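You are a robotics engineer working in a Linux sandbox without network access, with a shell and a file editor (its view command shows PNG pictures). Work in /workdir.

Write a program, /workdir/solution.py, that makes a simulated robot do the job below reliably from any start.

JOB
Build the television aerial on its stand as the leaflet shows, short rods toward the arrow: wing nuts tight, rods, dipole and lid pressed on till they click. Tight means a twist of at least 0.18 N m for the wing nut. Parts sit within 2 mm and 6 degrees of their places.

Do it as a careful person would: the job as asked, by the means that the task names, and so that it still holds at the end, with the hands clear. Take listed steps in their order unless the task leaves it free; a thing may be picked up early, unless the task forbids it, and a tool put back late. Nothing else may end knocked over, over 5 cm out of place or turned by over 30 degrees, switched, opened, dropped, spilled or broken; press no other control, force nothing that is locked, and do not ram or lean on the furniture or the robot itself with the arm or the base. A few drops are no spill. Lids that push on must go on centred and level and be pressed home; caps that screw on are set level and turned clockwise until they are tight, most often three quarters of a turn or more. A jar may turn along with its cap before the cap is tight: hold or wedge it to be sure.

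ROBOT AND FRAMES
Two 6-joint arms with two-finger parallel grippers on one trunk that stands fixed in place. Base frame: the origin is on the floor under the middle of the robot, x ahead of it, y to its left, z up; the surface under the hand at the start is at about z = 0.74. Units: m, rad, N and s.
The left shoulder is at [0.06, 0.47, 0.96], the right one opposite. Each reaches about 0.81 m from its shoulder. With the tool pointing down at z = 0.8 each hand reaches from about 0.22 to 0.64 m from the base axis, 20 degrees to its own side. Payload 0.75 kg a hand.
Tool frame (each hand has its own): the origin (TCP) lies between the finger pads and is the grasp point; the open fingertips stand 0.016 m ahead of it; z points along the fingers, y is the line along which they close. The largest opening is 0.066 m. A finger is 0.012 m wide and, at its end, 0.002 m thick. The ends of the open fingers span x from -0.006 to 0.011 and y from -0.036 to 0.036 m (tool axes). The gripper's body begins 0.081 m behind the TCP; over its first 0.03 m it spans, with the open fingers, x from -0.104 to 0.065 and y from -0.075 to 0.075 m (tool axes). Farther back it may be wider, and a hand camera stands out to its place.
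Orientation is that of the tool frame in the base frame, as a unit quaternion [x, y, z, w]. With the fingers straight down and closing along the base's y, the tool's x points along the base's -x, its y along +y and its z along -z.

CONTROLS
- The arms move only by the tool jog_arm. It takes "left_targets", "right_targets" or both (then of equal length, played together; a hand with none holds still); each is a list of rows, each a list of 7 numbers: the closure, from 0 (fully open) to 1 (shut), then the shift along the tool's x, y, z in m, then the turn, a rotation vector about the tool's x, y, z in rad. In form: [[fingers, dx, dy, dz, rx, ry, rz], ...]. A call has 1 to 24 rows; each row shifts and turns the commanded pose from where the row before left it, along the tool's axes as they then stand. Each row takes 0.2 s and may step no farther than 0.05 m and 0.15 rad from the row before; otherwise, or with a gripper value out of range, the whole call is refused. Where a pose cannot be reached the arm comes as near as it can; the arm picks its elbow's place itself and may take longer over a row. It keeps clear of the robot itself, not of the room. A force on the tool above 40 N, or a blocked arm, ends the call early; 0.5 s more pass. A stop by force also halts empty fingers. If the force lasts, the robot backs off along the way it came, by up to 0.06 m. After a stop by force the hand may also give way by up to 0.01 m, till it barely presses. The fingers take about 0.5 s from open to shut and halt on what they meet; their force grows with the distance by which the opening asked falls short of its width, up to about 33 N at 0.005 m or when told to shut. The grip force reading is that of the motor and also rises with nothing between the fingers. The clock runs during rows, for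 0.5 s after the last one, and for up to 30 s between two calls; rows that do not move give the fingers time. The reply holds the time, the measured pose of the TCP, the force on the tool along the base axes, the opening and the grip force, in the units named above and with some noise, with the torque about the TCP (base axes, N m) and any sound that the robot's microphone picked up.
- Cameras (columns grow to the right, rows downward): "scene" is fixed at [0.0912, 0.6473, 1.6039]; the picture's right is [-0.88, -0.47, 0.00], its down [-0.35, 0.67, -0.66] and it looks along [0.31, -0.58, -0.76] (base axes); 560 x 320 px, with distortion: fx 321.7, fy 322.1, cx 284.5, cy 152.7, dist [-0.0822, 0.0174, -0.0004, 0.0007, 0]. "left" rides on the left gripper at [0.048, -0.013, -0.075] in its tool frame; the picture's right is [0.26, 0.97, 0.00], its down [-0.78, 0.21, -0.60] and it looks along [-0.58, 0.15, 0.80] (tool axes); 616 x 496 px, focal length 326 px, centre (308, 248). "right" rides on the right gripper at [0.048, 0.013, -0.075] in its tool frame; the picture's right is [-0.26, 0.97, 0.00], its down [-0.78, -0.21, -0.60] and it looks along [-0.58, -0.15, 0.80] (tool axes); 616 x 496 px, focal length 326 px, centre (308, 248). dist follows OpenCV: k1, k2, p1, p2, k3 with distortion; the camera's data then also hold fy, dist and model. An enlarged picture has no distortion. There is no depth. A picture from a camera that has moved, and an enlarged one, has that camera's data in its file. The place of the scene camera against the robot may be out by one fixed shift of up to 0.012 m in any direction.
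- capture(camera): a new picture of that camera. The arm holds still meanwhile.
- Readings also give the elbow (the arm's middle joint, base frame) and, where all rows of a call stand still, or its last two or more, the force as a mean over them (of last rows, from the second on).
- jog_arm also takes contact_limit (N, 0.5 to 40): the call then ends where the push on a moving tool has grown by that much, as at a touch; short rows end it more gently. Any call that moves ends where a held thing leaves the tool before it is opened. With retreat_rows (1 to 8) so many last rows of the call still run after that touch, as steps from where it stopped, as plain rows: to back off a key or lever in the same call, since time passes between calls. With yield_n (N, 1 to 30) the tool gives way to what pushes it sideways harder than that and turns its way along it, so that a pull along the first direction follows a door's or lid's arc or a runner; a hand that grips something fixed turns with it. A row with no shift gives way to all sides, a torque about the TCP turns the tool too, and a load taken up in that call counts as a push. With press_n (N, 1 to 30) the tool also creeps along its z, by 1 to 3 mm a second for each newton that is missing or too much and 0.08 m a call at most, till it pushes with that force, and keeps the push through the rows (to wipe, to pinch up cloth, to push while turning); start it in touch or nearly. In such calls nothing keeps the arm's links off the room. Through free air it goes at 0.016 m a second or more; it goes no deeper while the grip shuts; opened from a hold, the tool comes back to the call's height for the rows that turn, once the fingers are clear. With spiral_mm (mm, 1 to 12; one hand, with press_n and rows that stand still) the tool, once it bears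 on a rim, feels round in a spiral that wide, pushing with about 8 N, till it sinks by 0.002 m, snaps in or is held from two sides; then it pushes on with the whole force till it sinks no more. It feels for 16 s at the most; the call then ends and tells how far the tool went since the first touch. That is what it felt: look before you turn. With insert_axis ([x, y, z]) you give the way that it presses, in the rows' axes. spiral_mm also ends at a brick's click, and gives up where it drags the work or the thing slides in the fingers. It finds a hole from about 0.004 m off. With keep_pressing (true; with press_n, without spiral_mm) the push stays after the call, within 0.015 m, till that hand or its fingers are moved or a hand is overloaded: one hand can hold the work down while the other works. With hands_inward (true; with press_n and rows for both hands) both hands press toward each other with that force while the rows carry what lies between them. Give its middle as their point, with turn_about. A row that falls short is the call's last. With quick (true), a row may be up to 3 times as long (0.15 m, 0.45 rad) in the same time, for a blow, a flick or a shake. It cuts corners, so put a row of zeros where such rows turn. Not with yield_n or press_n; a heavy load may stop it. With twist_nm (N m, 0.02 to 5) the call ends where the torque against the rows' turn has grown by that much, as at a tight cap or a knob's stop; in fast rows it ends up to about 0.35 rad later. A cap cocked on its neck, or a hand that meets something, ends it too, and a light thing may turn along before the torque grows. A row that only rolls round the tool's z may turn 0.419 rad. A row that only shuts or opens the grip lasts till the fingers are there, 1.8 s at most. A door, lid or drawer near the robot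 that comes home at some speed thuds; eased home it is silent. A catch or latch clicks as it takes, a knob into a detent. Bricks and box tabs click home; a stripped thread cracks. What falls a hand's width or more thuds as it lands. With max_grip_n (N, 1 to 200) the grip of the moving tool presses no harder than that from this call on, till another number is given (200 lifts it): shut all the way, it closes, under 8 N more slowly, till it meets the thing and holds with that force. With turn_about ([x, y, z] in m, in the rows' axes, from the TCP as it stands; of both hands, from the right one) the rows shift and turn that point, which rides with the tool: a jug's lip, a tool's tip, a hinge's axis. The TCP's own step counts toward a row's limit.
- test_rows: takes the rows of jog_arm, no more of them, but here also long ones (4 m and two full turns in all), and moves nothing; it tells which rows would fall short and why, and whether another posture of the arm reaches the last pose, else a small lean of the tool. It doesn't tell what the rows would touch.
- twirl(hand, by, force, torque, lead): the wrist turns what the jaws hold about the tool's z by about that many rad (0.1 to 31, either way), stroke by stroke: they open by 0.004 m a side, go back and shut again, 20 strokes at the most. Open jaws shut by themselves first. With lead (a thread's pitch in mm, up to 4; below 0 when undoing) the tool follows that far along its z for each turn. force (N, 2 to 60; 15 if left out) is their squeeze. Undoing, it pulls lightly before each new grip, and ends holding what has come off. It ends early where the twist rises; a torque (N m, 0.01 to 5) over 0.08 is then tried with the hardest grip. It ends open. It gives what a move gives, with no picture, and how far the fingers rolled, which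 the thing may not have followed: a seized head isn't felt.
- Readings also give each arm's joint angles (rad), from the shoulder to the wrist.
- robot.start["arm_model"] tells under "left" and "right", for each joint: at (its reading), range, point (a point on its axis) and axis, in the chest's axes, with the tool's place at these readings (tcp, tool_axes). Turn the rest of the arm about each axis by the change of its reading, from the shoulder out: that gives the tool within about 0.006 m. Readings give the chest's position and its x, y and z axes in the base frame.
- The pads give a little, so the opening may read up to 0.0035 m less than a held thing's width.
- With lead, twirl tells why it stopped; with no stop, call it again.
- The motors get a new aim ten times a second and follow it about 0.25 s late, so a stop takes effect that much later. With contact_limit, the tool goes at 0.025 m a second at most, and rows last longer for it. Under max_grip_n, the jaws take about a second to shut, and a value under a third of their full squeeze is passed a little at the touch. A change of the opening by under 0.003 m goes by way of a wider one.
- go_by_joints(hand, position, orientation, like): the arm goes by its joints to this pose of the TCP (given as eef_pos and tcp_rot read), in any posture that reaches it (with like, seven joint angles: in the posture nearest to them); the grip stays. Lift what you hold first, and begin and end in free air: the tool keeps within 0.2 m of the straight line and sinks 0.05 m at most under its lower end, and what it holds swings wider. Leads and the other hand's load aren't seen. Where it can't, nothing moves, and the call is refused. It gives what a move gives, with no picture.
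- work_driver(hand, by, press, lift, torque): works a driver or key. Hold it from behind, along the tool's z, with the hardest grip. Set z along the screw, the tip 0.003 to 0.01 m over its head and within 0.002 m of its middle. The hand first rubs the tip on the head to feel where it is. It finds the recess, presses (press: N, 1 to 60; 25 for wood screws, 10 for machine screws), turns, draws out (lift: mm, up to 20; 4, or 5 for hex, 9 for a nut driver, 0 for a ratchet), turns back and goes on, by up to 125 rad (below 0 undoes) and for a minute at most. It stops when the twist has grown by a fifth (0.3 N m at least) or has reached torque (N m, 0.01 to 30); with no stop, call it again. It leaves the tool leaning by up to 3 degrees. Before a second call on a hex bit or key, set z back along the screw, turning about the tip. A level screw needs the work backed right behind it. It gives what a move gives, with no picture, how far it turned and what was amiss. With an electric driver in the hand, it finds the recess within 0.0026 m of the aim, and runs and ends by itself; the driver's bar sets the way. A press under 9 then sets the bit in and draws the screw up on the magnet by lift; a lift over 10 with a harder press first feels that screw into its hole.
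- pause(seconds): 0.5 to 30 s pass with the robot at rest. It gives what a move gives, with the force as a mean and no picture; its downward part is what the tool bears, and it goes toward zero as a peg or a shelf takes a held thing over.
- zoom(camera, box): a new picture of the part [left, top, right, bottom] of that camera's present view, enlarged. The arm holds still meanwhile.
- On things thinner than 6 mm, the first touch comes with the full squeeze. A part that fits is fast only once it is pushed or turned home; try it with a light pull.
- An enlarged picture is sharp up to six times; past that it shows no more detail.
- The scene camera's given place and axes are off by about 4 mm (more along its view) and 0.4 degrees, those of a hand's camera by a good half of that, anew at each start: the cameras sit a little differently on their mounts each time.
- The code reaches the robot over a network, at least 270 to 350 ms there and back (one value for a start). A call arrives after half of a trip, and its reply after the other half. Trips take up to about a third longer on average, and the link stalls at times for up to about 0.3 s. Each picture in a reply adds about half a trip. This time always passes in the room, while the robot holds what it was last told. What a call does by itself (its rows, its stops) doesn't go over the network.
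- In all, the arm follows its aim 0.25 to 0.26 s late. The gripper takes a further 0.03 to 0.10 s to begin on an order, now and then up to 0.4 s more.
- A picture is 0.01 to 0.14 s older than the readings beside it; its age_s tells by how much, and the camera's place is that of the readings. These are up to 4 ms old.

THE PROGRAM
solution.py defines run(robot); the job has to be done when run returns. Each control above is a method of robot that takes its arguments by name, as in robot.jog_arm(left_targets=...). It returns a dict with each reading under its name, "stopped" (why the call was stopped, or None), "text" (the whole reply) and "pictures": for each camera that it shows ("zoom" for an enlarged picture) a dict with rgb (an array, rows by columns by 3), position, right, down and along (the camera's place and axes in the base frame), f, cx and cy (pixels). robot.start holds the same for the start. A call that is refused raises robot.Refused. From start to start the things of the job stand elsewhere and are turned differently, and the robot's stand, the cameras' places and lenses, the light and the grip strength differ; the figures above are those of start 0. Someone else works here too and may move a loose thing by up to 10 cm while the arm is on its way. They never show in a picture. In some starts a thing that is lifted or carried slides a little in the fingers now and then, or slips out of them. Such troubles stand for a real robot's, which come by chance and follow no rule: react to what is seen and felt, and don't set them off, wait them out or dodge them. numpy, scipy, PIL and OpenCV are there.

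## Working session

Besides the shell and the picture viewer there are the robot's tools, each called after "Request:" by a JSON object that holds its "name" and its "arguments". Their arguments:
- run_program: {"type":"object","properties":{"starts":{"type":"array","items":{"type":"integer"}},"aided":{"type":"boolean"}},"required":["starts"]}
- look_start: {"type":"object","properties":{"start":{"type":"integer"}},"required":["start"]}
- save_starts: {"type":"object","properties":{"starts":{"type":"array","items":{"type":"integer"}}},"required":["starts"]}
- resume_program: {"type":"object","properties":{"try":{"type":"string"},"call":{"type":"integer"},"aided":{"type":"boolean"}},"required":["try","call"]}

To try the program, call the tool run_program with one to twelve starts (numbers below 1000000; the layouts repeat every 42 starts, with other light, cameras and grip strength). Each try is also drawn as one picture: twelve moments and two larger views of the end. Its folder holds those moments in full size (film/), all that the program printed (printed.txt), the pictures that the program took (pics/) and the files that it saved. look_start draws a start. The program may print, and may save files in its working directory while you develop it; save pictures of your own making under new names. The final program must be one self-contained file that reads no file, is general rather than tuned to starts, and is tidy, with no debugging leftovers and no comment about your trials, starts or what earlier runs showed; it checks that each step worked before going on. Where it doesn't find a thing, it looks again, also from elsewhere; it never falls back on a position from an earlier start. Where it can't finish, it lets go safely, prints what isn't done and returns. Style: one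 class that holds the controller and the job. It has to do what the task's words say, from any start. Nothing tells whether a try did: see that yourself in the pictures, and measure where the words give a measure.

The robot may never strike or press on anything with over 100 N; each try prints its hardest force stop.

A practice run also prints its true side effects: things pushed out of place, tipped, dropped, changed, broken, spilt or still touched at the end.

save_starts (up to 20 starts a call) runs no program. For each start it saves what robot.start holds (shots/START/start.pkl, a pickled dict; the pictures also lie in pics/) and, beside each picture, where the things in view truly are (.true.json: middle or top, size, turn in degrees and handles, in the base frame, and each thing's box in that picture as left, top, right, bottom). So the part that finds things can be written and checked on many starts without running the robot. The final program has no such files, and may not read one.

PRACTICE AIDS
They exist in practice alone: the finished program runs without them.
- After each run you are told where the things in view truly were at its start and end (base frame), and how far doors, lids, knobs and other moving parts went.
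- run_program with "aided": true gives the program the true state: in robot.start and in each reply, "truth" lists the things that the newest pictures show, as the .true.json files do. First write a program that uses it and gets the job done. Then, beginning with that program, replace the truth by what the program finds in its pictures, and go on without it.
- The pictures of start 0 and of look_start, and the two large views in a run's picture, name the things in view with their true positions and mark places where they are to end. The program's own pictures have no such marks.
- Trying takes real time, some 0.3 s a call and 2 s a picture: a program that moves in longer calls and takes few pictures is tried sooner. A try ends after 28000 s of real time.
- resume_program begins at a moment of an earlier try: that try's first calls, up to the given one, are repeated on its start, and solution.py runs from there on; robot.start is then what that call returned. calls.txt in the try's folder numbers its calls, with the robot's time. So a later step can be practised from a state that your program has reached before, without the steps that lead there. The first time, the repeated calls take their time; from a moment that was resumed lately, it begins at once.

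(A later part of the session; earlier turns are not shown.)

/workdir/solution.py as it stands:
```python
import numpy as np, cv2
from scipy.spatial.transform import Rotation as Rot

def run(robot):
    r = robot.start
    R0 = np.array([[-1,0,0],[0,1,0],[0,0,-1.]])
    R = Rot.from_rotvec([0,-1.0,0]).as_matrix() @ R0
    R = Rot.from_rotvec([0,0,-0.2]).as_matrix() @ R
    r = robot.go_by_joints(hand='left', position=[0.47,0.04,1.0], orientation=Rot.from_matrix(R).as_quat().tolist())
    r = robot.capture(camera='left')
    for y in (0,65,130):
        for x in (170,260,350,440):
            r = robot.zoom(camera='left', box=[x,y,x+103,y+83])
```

```bash
mkdir -p /workdir/dev; cd /workdir/dev; cat > kin.py <<'E'
import numpy as np, cv2, pickle, time, os
from scipy.spatial.transform import Rotation as Rot

SIDE = {'left': 1.0, 'right': -1.0}
LO = np.array([-3.05, -1.81, 0.035, -3.05, -1.83, -3.05])
HI = np.array([3.05, 1.22, 3.10, 3.05, 2.19, 3.05])
def rx(a): c,s=np.cos(a),np.sin(a); return np.array([[1,0,0],[0,c,-s],[0,s,c]])
def ry(a): c,s=np.cos(a),np.sin(a); return np.array([[c,0,s],[0,1,0],[-s,0,c]])
def rz(a): c,s=np.cos(a),np.sin(a); return np.array([[c,-s,0],[s,c,0],[0,0,1]])
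def frame(R=None,p=(0,0,0)):
    T=np.eye(4)
    if R is not None: T[:3,:3]=R
    T[:3,3]=p
    return T
def inv(T): return frame(T[:3,:3].T,-T[:3,:3].T@T[:3,3])
def unit(v): v=np.asarray(v,float); return v/np.linalg.norm(v)
def rotvec(R): return Rot.from_matrix(R).as_rotvec()
def expr(v): return Rot.from_rotvec(v).as_matrix()
def fk(hand,q):
    s=-SIDE[hand]
    R=rz(s*q[0])@ry(q[1]); p=np.array([0.06,0.47*SIDE[hand],0.96])+R@[0.0595,0,0.3]
    R=R@ry(q[2]); p=p+R@[0,0,0.3]
    R=R@rz(s*q[3])@ry(q[4])@rz(s*q[5])
    return frame(R,p+R@[0,0,0.1998])
def ik(hand,T):
    s=-SIDE[hand]
    w=T[:3,3]-0.1998*T[:3,2]-[0.06,0.47*SIDE[hand],0.96]
    a=np.arctan2(w[1],w[0]); r=np.hypot(w[0],w[1]); d=np.linalg.norm(w)
    L1=np.hypot(0.0595,0.3); b=np.arctan2(0.0595,0.3)
    c=(d*d-L1*L1-0.09)/(2*L1*0.3)
    if abs(c)>1: return None
    e=np.arccos(c)
    q1=np.arctan2(r,w[2])-np.arctan2(0.3*np.sin(e),L1+0.3*np.cos(e))-b
    q2=e+b
    M=(rz(a)@ry(q1+q2)).T@T[:3,:3]
    q4=np.arccos(np.clip(M[2,2],-1,1)); q3=np.arctan2(M[1,2],M[0,2]); q5=np.arctan2(M[2,1],-M[2,0])
    q=np.array([s*a,q1,q2,s*q3,q4,s*q5])
    return q if np.all(q>=LO) and np.all(q<=HI) else None
DOWN=np.diag([-1.,1,-1])
def cam_nom(hand):
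    s=SIDE[hand]
    r=unit([0.256*s,0.9667,0]); a=unit([-0.5768,0.1528*s,0.8024]); a=unit(a-r*(a@r))
    return frame(np.array([r,np.cross(a,r),a]).T,[0.0477,-0.0122*s,-0.0751])
def cam_of(p):
    R=np.array([p['right'],p['down'],p['along']],float).T
    u,_,v=np.linalg.svd(R)
    return frame(u@v,p['position'])
def pose_of(r,hand): return frame(Rot.from_quat(r[hand+'_tcp_rot']).as_matrix(),r[hand+'_eef_pos'])
def joints_of(r,hand): return np.delete(np.array(r[hand+'_joint angles']),2)
def tool_R(yaw,pitch=0.,roll=0.):
    return rz(yaw)@ry(-pitch)@rx(roll)@DOWN
E
cat > exp1.py <<'E'

def run(robot):
    log=[]
    def go(hand,T):
        q=ik(hand,T)
        if q is None: print('no ik',hand,T[:3,3].round(3)); return None
        try:
            return robot.go_by_joints(hand=hand,position=T[:3,3].tolist(),orientation=Rot.from_matrix(T[:3,:3]).as_quat().tolist(),like=np.insert(q,2,0).tolist())
        except robot.Refused as e:
            print('refused',e); return None
    def look(hand,name,target,dist,yaw,pitch,half,n=1,span=None):
        C=cam_nom(hand); R=tool_R(yaw,pitch)
        d=R@C[:3,:3]@unit([0,-0.36,1])
        T=frame(R,np.array(target)-dist*d-R@C[:3,3])
        if go(hand,T) is None: return
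        r=robot.capture(camera=hand); log.append((name,hand,T,r))
        P=cam_of(r['pictures'][hand])
        best=None
        for t in r.get('truth',[]) if isinstance(r.get('truth'),list) else []:
            pass
        if len(log)==1: print(str(r.get('truth'))[:600])
        return r
    r=look('left','stand',[0.51,0.015,0.84],0.22,-0.3,0.4,0.05)
    print(os.getcwd(), os.path.exists('/workdir/dev/kin.py'))
    for d in (0.001,0.001,0.001,0.002,0.002,0.005,-0.001,-0.001,-0.001,-0.002,-0.002,-0.005,0,0):
        r=robot.jog_arm(left_targets=[[0,0,d,0,0,0,0]])
        print(d,r['left_eef_pos'],r['left_joint angles'],r['left_force'],r['time_s'],list(r.get('pictures',{}) or {}))
    print(r['text'])
    print([k for k in r])
    print(robot.test_rows(left_targets=[[0,0,0,0.3,0,0,0]])['text'])
E
cat kin.py exp1.py > ../solution.py
```

```text
(no output)
```

Request:
{"name": "run_program", "arguments": {"starts": [1], "aided": true}}

```text
start 1: the program ran to its end; ended at 17 s after 17 calls; force stops 0; side effects: none; picture: runs/006_start1/film.png
truly, at the start (base frame, m): aerial stand middle [0.51, 0.015, 0.803], turned -90.0 degrees; aerial boom middle [0.335, 0.013, 0.761], turned -90.0 degrees; boom clamp middle [0.49, 0.24, 0.753], turned -161.0 degrees; reflector bracket middle [0.405, 0.23, 0.793], turned -90.0 degrees; balun board middle [0.623, -0.064, 0.757], turned -87.0 degrees; wing nut middle [0.584, 0.257, 0.756], turned 63.0 degrees; wing nut middle [0.592, 0.043, 0.756], turned -69.0 degrees; wing nut middle [0.633, 0.119, 0.756], turned 167.0 degrees; folded dipole middle [0.405, -0.13, 0.761], turned 0.0 degrees; dipole lid middle [0.55, -0.252, 0.759], turned 134.0 degrees; reflector rod middle [0.44, 0.486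, 0.747], turned 92.0 degrees; reflector rod middle [0.495, 0.388, 0.758], turned -90.0 degrees; reflector rod middle [0.495, 0.341, 0.758], turned -90.0 degrees; long director rod middle [0.39, -0.311, 0.758], turned -90.0 degrees; long director rod middle [0.547, -0.448, 0.751], turned -128.0 degrees; medium director rod middle [0.39, -0.358, 0.758], turned -90.0 degrees
truly, at the end (base frame, m): aerial stand middle [0.51, 0.015, 0.803], turned -90.0 degrees; aerial boom middle [0.335, 0.013, 0.761], turned -90.0 degrees; boom clamp middle [0.49, 0.24, 0.753], turned -161.0 degrees; reflector bracket middle [0.405, 0.23, 0.793], turned -90.0 degrees; balun board middle [0.623, -0.064, 0.757], turned -87.0 degrees; wing nut middle [0.584, 0.257, 0.756], turned 63.0 degrees; wing nut middle [0.592, 0.043, 0.756], turned -69.0 degrees; wing nut middle [0.633, 0.119, 0.756], turned 167.0 degrees; folded dipole middle [0.405, -0.13, 0.761], turned 0.0 degrees; dipole lid middle [0.55, -0.252, 0.759], turned 134.0 degrees; reflector rod middle [0.44, 0.486, 0.747], turned 92.0 degrees; reflector rod middle [0.495, 0.388, 0.758], turned -90.0 degrees; reflector rod middle [0.495, 0.341, 0.758], turned -90.0 degrees; long director rod middle [0.39, -0.311, 0.758], turned -90.0 degrees; long director rod middle [0.547, -0.448, 0.751], turned -128.0 degrees; medium director rod middle [0.39, -0.358, 0.758], turned -90.0 degrees
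1.077, -0.251, 1.152, 0.688] [3.8, -4.5, 2.0] 7.2 []
0.005 [0.4491, 0.0415, 0.94] [0.911, 0.623, 0.0, 1.091, -0.251, 1.143, 0.679] [4.6, -6.0, 1.0] 8.2 []
-0.001 [0.4487, 0.042, 0.9389] [0.911, 0.621, 0.0, 1.096, -0.251, 1.141, 0.679] [2.0, -2.4, 0.8] 9.2 []
-0.001 [0.4487, 0.042, 0.9389] [0.911, 0.621, 0.0, 1.096, -0.251, 1.141, 0.679] [1.6, -2.9, -0.3] 10.3 []
-0.001 [0.4486, 0.0419, 0.939] [0.911, 0.621, 0.0, 1.096, -0.251, 1.141, 0.679] [0.7, 0.2, -1.8] 11.3 []
-0.002 [0.4468, 0.0404, 0.9397] [0.916, 0.621, 0.0, 1.094, -0.251, 1.145, 0.681] [-3.5, 4.4, -3.0] 12.3 []
-0.002 [0.4465, 0.0382, 0.9432] [0.918, 0.621, 0.0, 1.084, -0.251, 1.15, 0.682] [-4.5, 5.0, -1.9] 13.4 []
-0.005 [0.4446, 0.0336, 0.9487] [0.927, 0.621, 0.0, 1.065, -0.251, 1.159, 0.689] [-5.0, 7.3, -2.7] 14.5 []
0 [0.4449, 0.033, 0.9496] [0.927, 0.623, 0.0, 1.063, -0.251, 1.161, 0.689] [-4.6, 7.8, -3.0] 15.6 []
0 [0.4449, 0.0328, 0.9498] [0.927, 0.623, 0.0, 1.061, -0.251, 1.161, 0.689] [-4.9, 5.8, -2.3] 16.6 []
time_s: 16.6
left_eef_pos: [0.4449, 0.0328, 0.9498]
left_tcp_rot: [0.148, 0.971, -0.023, 0.189]
left_force: [-4.9, 5.8, -2.3]
left_mean force: [-4.41, 6.68, -1.25]
left_ft_torque: [-0.12, -0.02, -0.03]
left_gripper_width: 0.0661
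left_gripper_force: 0.1
left_joint angles: [0.927, 0.623, 0.0, 1.061, -0.251, 1.161, 0.689]
left_elbow: [0.1947, 0.293, 1.1707]
right_eef_pos: [0.3247, -0.1422, 1.0538]
right_tcp_rot: [-0.002, 1.0, -0.005, -0.003]
right_force: [-0.9, -0.2, 0.1]
right_mean force: [-0.24, -0.28, -0.06]
right_ft_torque: [0.01, 0.0, 0.03]
right_gripper_width: 0.0662
right_gripper_force: 0.2
right_joint angles: [0.894, 0.222, 0.0, 1.304, -0.002, 1.628, 0.888]
right_elbow: [0.1391, -0.376, 1.2402]
left joints allow a turn about the tool's z of: [3.665, -2.269]
chest position: [0.0001, -0.0, 0.9599]
chest axes: [[1.0, 0.0, 0.0], [0.0, 1.0, 0.0], [0.0, 0.0, 1.0]]
['stopped', 'text', 'time_s', 'left_eef_pos', 'left_tcp_rot', 'left_force', 'left_mean force', 'left_ft_torque', 'left_gripper_width', 'left_gripper_force', 'left_joint angles', 'left_elbow', 'right_eef_pos', 'right_tcp_rot', 'right_force', 'right_mean force', 'right_ft_torque', 'right_gripper_width', 'right_gripper_force', 'right_joint angles', 'right_elbow', "left joints allow a turn about the tool's z of", 'chest position', 'chest axes', 'truth', 'pictures']
left hand would fall short: row 1 (row 1: joint 2 at its end (1 is at the shoulder); short by 0.076 m and 0.0 rad; no clear posture reaches the last pose from here)
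```

```bash
cd /workdir; head -8 runs/006_start1/printed.txt | cut -c1-900; ls runs/006_start1 runs/006_start1/pics
```

```text
[{'name': 'aerial stand', 'centre': [0.51, 0.015, 0.803], 'size': [0.34, 0.085, 0.112], 'yaw': -90.0, 'tilt': 0, 'foot_top_z': [0.747, 0.859]}, {'name': 'aerial boom', 'centre': [0.335, 0.013, 0.761], 'size': [0.585, 0.015, 0.028], 'yaw': -90.0, 'tilt': 0, 'foot_top_z': [0.747, 0.775]}, {'name': 'boom clamp', 'centre': [0.49, 0.24, 0.753], 'size': [0.076, 0.022, 0.012], 'yaw': -161.0, 'tilt': 0, 'foot_top_z': [0.747, 0.759]}, {'name': 'reflector bracket', 'centre': [0.405, 0.23, 0.793], 'size': [0.111, 0.022, 0.093], 'yaw': -90.0, 'tilt': 0, 'foot_top_z': [0.747, 0.84]}, {'name': 'balun board'
/workdir/runs/006_start1 True
0.001 [0.4449, 0.0328, 0.9506] [0.927, 0.623, 0.0, 1.059, -0.251, 1.162, 0.695] [-2.0, 2.6, -0.5] 2.9 []
0.001 [0.445, 0.0326, 0.9505] [0.927, 0.623, 0.0, 1.059, -0.251, 1.161, 0.693] [-0.6, -0.7, 1.9] 4.0 []
0.001 [0.4451, 0.0328, 0.9502] [0.927, 0.623, 0.0, 1.059, -0.251, 1.161, 0.693] [1.6, -3.3, 2.3] 5.0 []
0.002 [0.4459, 0.0343, 0.9485] [0.923, 0.623, 0.0, 1.065, -0.251, 1.157, 0.691] [3.0, -3.2, 2.0] 6.0 []
0.002 [0.4465, 0.0368, 0.9449] [0.92, 0.623, 0.0, 1.077, -0.251, 1.152, 0.688] [3.8, -4.5, 2.0] 7.2 []
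0.005 [0.4491, 0.0415, 0.94] [0.911, 0.623, 0.0, 1.091, -0.251, 1.143, 0.679] [4.6, -6.0, 1.0] 8.2 []
runs/006_start1:
calls.txt
film
film.png
pics
printed.txt
solution.py

runs/006_start1/pics:
000_left.json
000_left.png
000_right.json
000_right.png
000_scene.json
000_scene.png
002_left.json
002_left.png
```

```bash
cd /workdir/dev; cat > ex.py <<'E'

class Ex:
    def __init__(s,robot): s.robot=robot; s.log=[]; s.r=robot.start
    def go(s,hand,T):
        q=ik(hand,T)
        if q is None: print('no ik',hand,T[:3,3].round(3)); return None
        try:
            s.r=s.robot.go_by_joints(hand=hand,position=T[:3,3].tolist(),orientation=Rot.from_matrix(T[:3,:3]).as_quat().tolist(),like=np.insert(q,2,0).tolist())
            return s.r
        except s.robot.Refused as e:
            print('refused',e); return None
    def zoom_at(s,hand,name,target,half,P,zooms=None):
        c=inv(P)@np.append(target,1); u=308+326.1*c[0]/c[2]; v=248+326.1*c[1]/c[2]
        w=max(326.1*half/c[2],51.4); h=w*496/616
        u=np.clip(u,w,616-w); v=np.clip(v,h,496-h)
        r=s.robot.zoom(camera=hand,box=[int(u-w),int(v-h),int(u+w),int(v+h)]); s.log.append((name,hand,r))
        cv2.imwrite(name+'.png',r['pictures']['zoom']['rgb'][...,::-1])
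    def look(s,hand,name,target,dist,yaw,pitch,half,full=True,ax=(0,-0.36,1),roll=0):
        C=cam_nom(hand); R=tool_R(yaw,pitch,roll)
        d=R@C[:3,:3]@unit(ax)
        T=frame(R,np.array(target)-dist*d-R@C[:3,3])
        if s.go(hand,T) is None: print(name); return
        P=pose_of(s.r,hand)@C
        if full:
            r=s.robot.capture(camera=hand); s.log.append((name+'_f',hand,r))
            cv2.imwrite(name+'_f.png',r['pictures'][hand]['rgb'][...,::-1])
        if half: s.zoom_at(hand,name,target,half,P)
        return P
    def save(s): pickle.dump(s.log,open('log.pkl','wb'))
E
cat > exp2.py <<'E'

def run(robot):
    e=Ex(robot)
    e.go('right',frame(tool_R(0.3),[0.35,-0.35,1.05]))
    e.look('left','stand1',[0.51,0.015,0.84],0.2,-0.7,0.2,0.06)
    e.look('left','stand2',[0.51,0.015,0.83],0.2,-0.2,1.0,0.07)
    e.look('left','stand3',[0.51,0.015,0.83],0.2,-1.5,1.0,0.07)
    e.look('left','clamp1',[0.49,0.24,0.753],0.19,-0.3,0.0,0.06)
    e.look('left','clamp2',[0.49,0.24,0.753],0.25,-1.5,0.6,0.06)
    e.look('left','nut1',[0.584,0.257,0.756],0.16,-0.5,0.0,0.035)
    e.look('left','nut2',[0.584,0.257,0.756],0.25,-0.5,0.8,0.035)
    e.look('left','brk1',[0.405,0.23,0.793],0.2,0,0.0,0.08)
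    e.look('left','brk2',[0.405,0.23,0.793],0.22,0,0.9,0.08)
    e.look('left','brk3',[0.405,0.23,0.793],0.22,-1.3,0.6,0.08)
    e.look('left','refl1',[0.44,0.486,0.747],0.15,0,0.0,0.035)
    e.look('left','refl2',[0.495,0.388,0.758],0.15,0,0.0,0.035)
    e.look('left','refl3',[0.495,0.388,0.758],0.2,-1.5,0.7,0.035)
    e.look('left','refl4',[0.44,0.486,0.747],0.2,1.0,0.6,0.035)
    e.look('left','boom1',[0.335,0.28,0.76],0.2,0,0.6,0.05)
    e.go('left',frame(tool_R(-0.3),[0.35,0.35,1.05]))
    e.look('right','dip1',[0.405,-0.13,0.761],0.18,0.3,0.0,0.05)
    e.look('right','dip2',[0.405,-0.13,0.761],0.22,0.0,0.8,0.05)
    e.look('right','dip3',[0.405,-0.13,0.761],0.22,1.3,0.7,0.05)
    e.look('right','lid1',[0.55,-0.252,0.759],0.18,0.3,0.3,0.055)
    e.look('right','bal1',[0.623,-0.064,0.757],0.2,0.6,0.4,0.04)
    e.look('right','dir1',[0.39,-0.311,0.758],0.15,0.0,0.0,0.035)
    e.look('right','dir2',[0.39,-0.358,0.758],0.2,1.4,0.8,0.035)
    e.save()
E
cat kin.py ex.py exp2.py > ../solution.py
cat > sheet.py <<'E'
import cv2,numpy as np,sys
d=sys.argv[1]; n=int(sys.argv[2]); sc=float(sys.argv[3]); ims=[]
for f in sys.argv[4:]:
    im=cv2.imread(f'{d}/{f}' + ('' if f.endswith(('.png','.jpg')) else '.png'))
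    if im is None: im=np.zeros((496,616,3),np.uint8)
    im=cv2.resize(im,(int(616*sc),int(496*sc)),interpolation=cv2.INTER_AREA)
    cv2.putText(im,f[-40:],(3,14),0,0.45,(0,255,255),1); ims.append(im)
while len(ims)%n: ims.append(ims[0]*0)
cv2.imwrite('/workdir/tmp/a.png',np.vstack([np.hstack(ims[i:i+n]) for i in range(0,len(ims),n)]))
E
```

```text
(no output)
```

Request:
{"name": "run_program", "arguments": {"starts": [1], "aided": true}}

```text
start 1: the program ran to its end; ended at 90 s after 68 calls; force stops 0; side effects: none; picture: runs/007_start1/film.png
truly, at the start (base frame, m): aerial stand middle [0.51, 0.015, 0.803], turned -90.0 degrees; aerial boom middle [0.335, 0.013, 0.761], turned -90.0 degrees; boom clamp middle [0.49, 0.24, 0.753], turned -161.0 degrees; reflector bracket middle [0.405, 0.23, 0.793], turned -90.0 degrees; balun board middle [0.623, -0.064, 0.757], turned -87.0 degrees; wing nut middle [0.584, 0.257, 0.756], turned 63.0 degrees; wing nut middle [0.592, 0.043, 0.756], turned -69.0 degrees; wing nut middle [0.633, 0.119, 0.756], turned 167.0 degrees; folded dipole middle [0.405, -0.13, 0.761], turned 0.0 degrees; dipole lid middle [0.55, -0.252, 0.759], turned 134.0 degrees; reflector rod middle [0.44, 0.486, 0.747], turned 92.0 degrees; reflector rod middle [0.495, 0.388, 0.758], turned -90.0 degrees; reflector rod middle [0.495, 0.341, 0.758], turned -90.0 degrees; long director rod middle [0.39, -0.311, 0.758], turned -90.0 degrees; long director rod middle [0.547, -0.448, 0.751], turned -128.0 degrees; medium director rod middle [0.39, -0.358, 0.758], turned -90.0 degrees
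truly, at the end (base frame, m): aerial stand middle [0.51, 0.015, 0.803], turned -90.0 degrees; aerial boom middle [0.335, 0.013, 0.761], turned -90.0 degrees; boom clamp middle [0.49, 0.24, 0.753], turned -161.0 degrees; reflector bracket middle [0.405, 0.23, 0.793], turned -90.0 degrees; balun board middle [0.623, -0.064, 0.757], turned -87.0 degrees; wing nut middle [0.584, 0.257, 0.756], turned 63.0 degrees; wing nut middle [0.592, 0.043, 0.756], turned -69.0 degrees; wing nut middle [0.633, 0.119, 0.756], turned 167.0 degrees; folded dipole middle [0.405, -0.13, 0.761], turned 0.0 degrees; dipole lid middle [0.55, -0.252, 0.759], turned 134.0 degrees; reflector rod middle [0.44, 0.486, 0.747], turned 92.0 degrees; reflector rod middle [0.495, 0.388, 0.758], turned -90.0 degrees; reflector rod middle [0.495, 0.341, 0.758], turned -90.0 degrees; long director rod middle [0.39, -0.311, 0.758], turned -90.0 degrees; long director rod middle [0.547, -0.448, 0.751], turned -128.0 degrees; medium director rod middle [0.39, -0.358, 0.758], turned -90.0 degrees
```

```bash
cd /workdir; python3 dev/sheet.py runs/007_start1 3 1 stand1 stand2 stand3 clamp1 clamp2 nut1 nut2 brk1 brk2
```

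```text
(no output)
```

View /workdir/tmp/a.png

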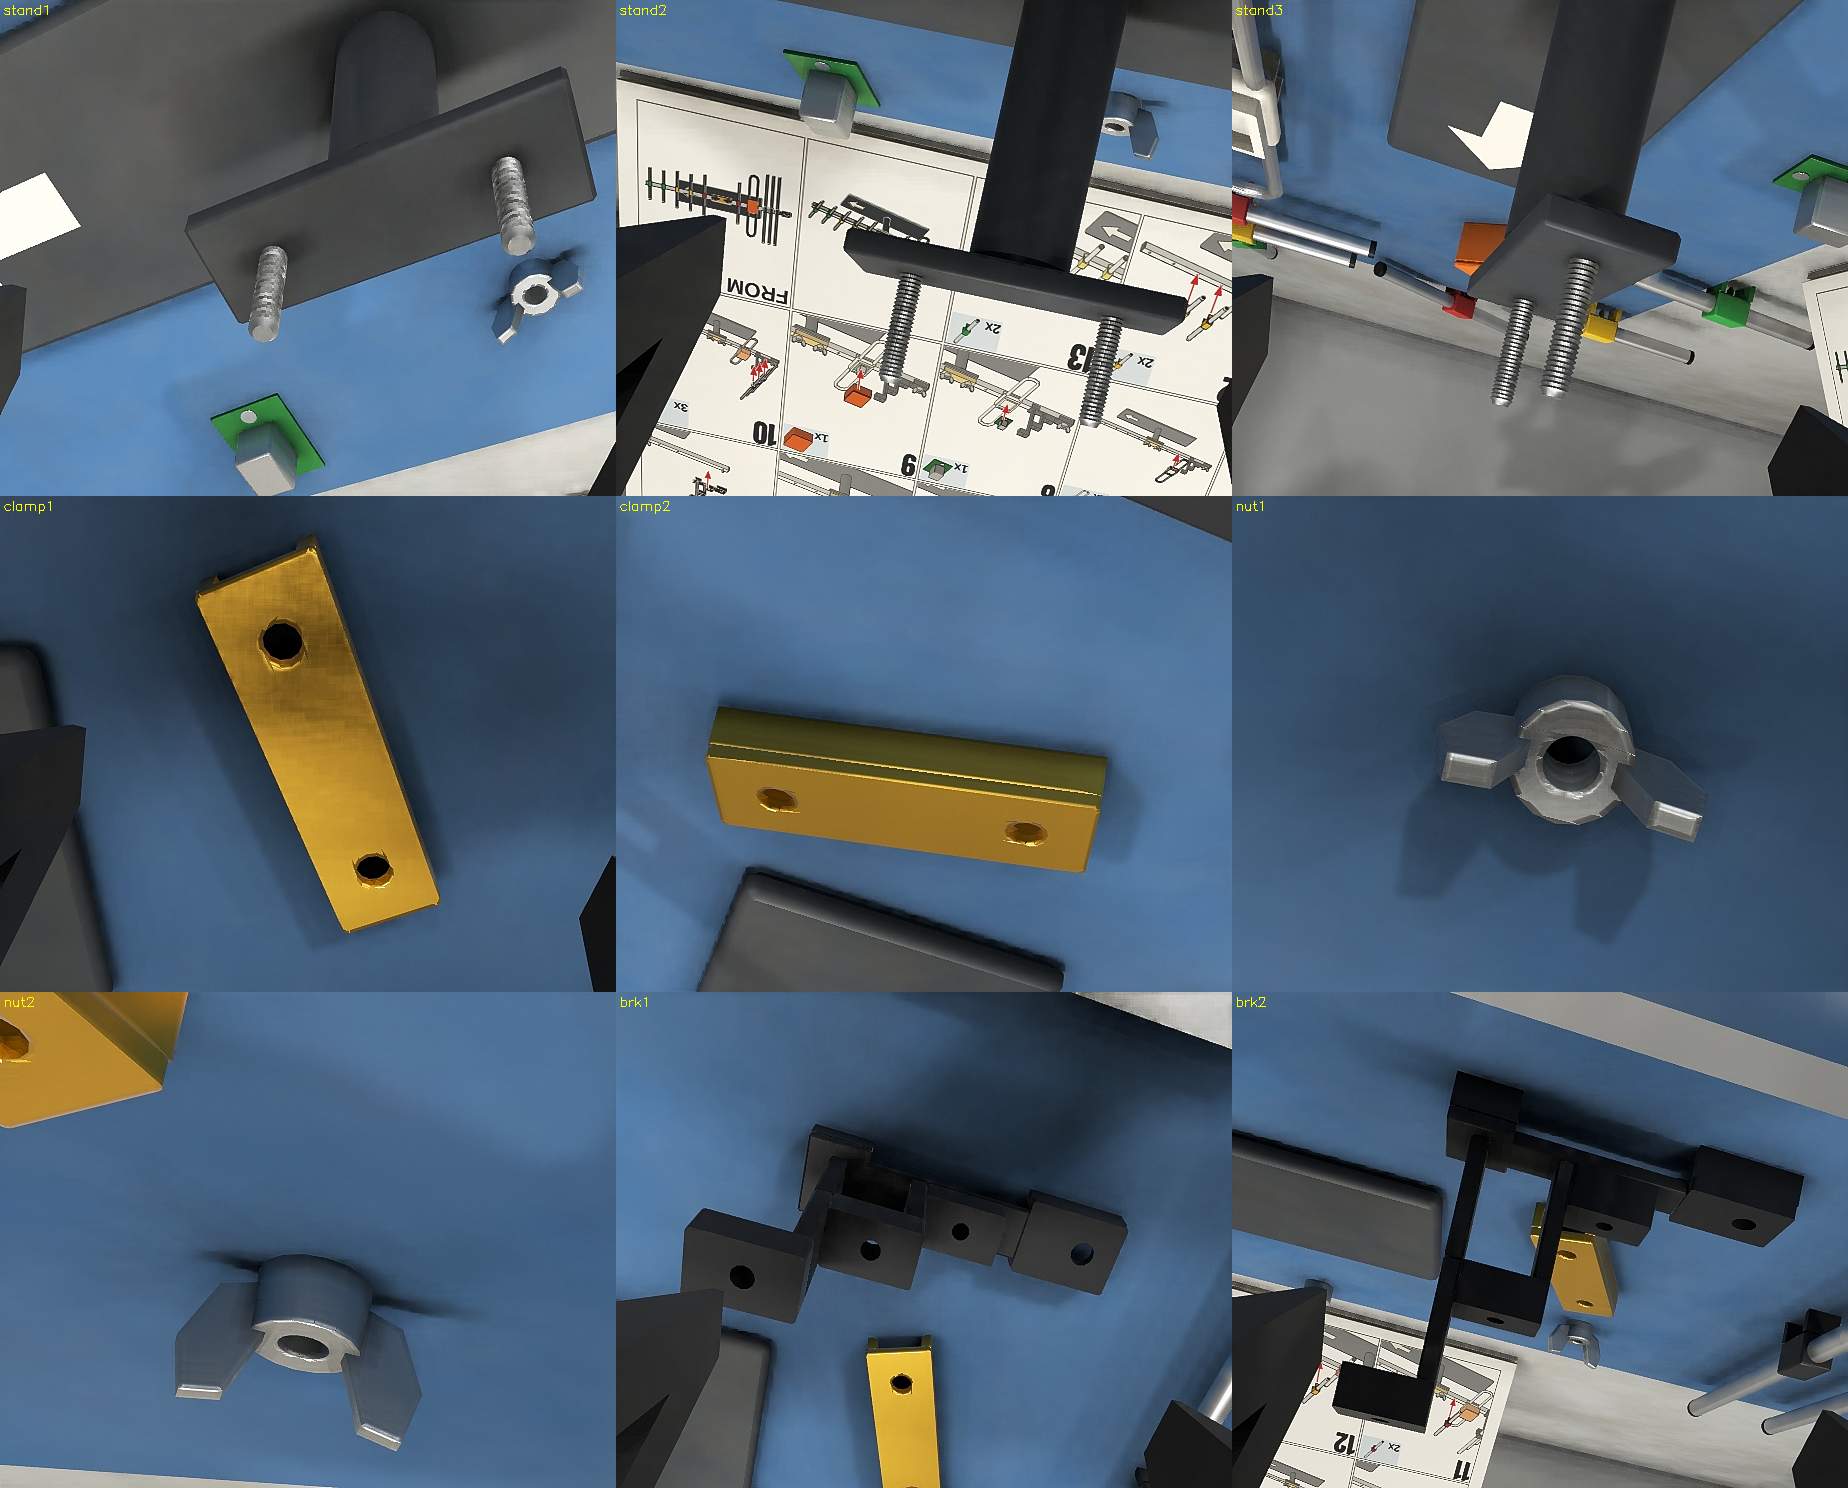

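```bash
cd /workdir; python3 dev/sheet.py runs/007_start1 4 0.8 brk3 refl1 refl2 refl3 refl4 boom1 dip1 dip2 dip3 lid1 bal1 dir2
```

```text
(no output)
```

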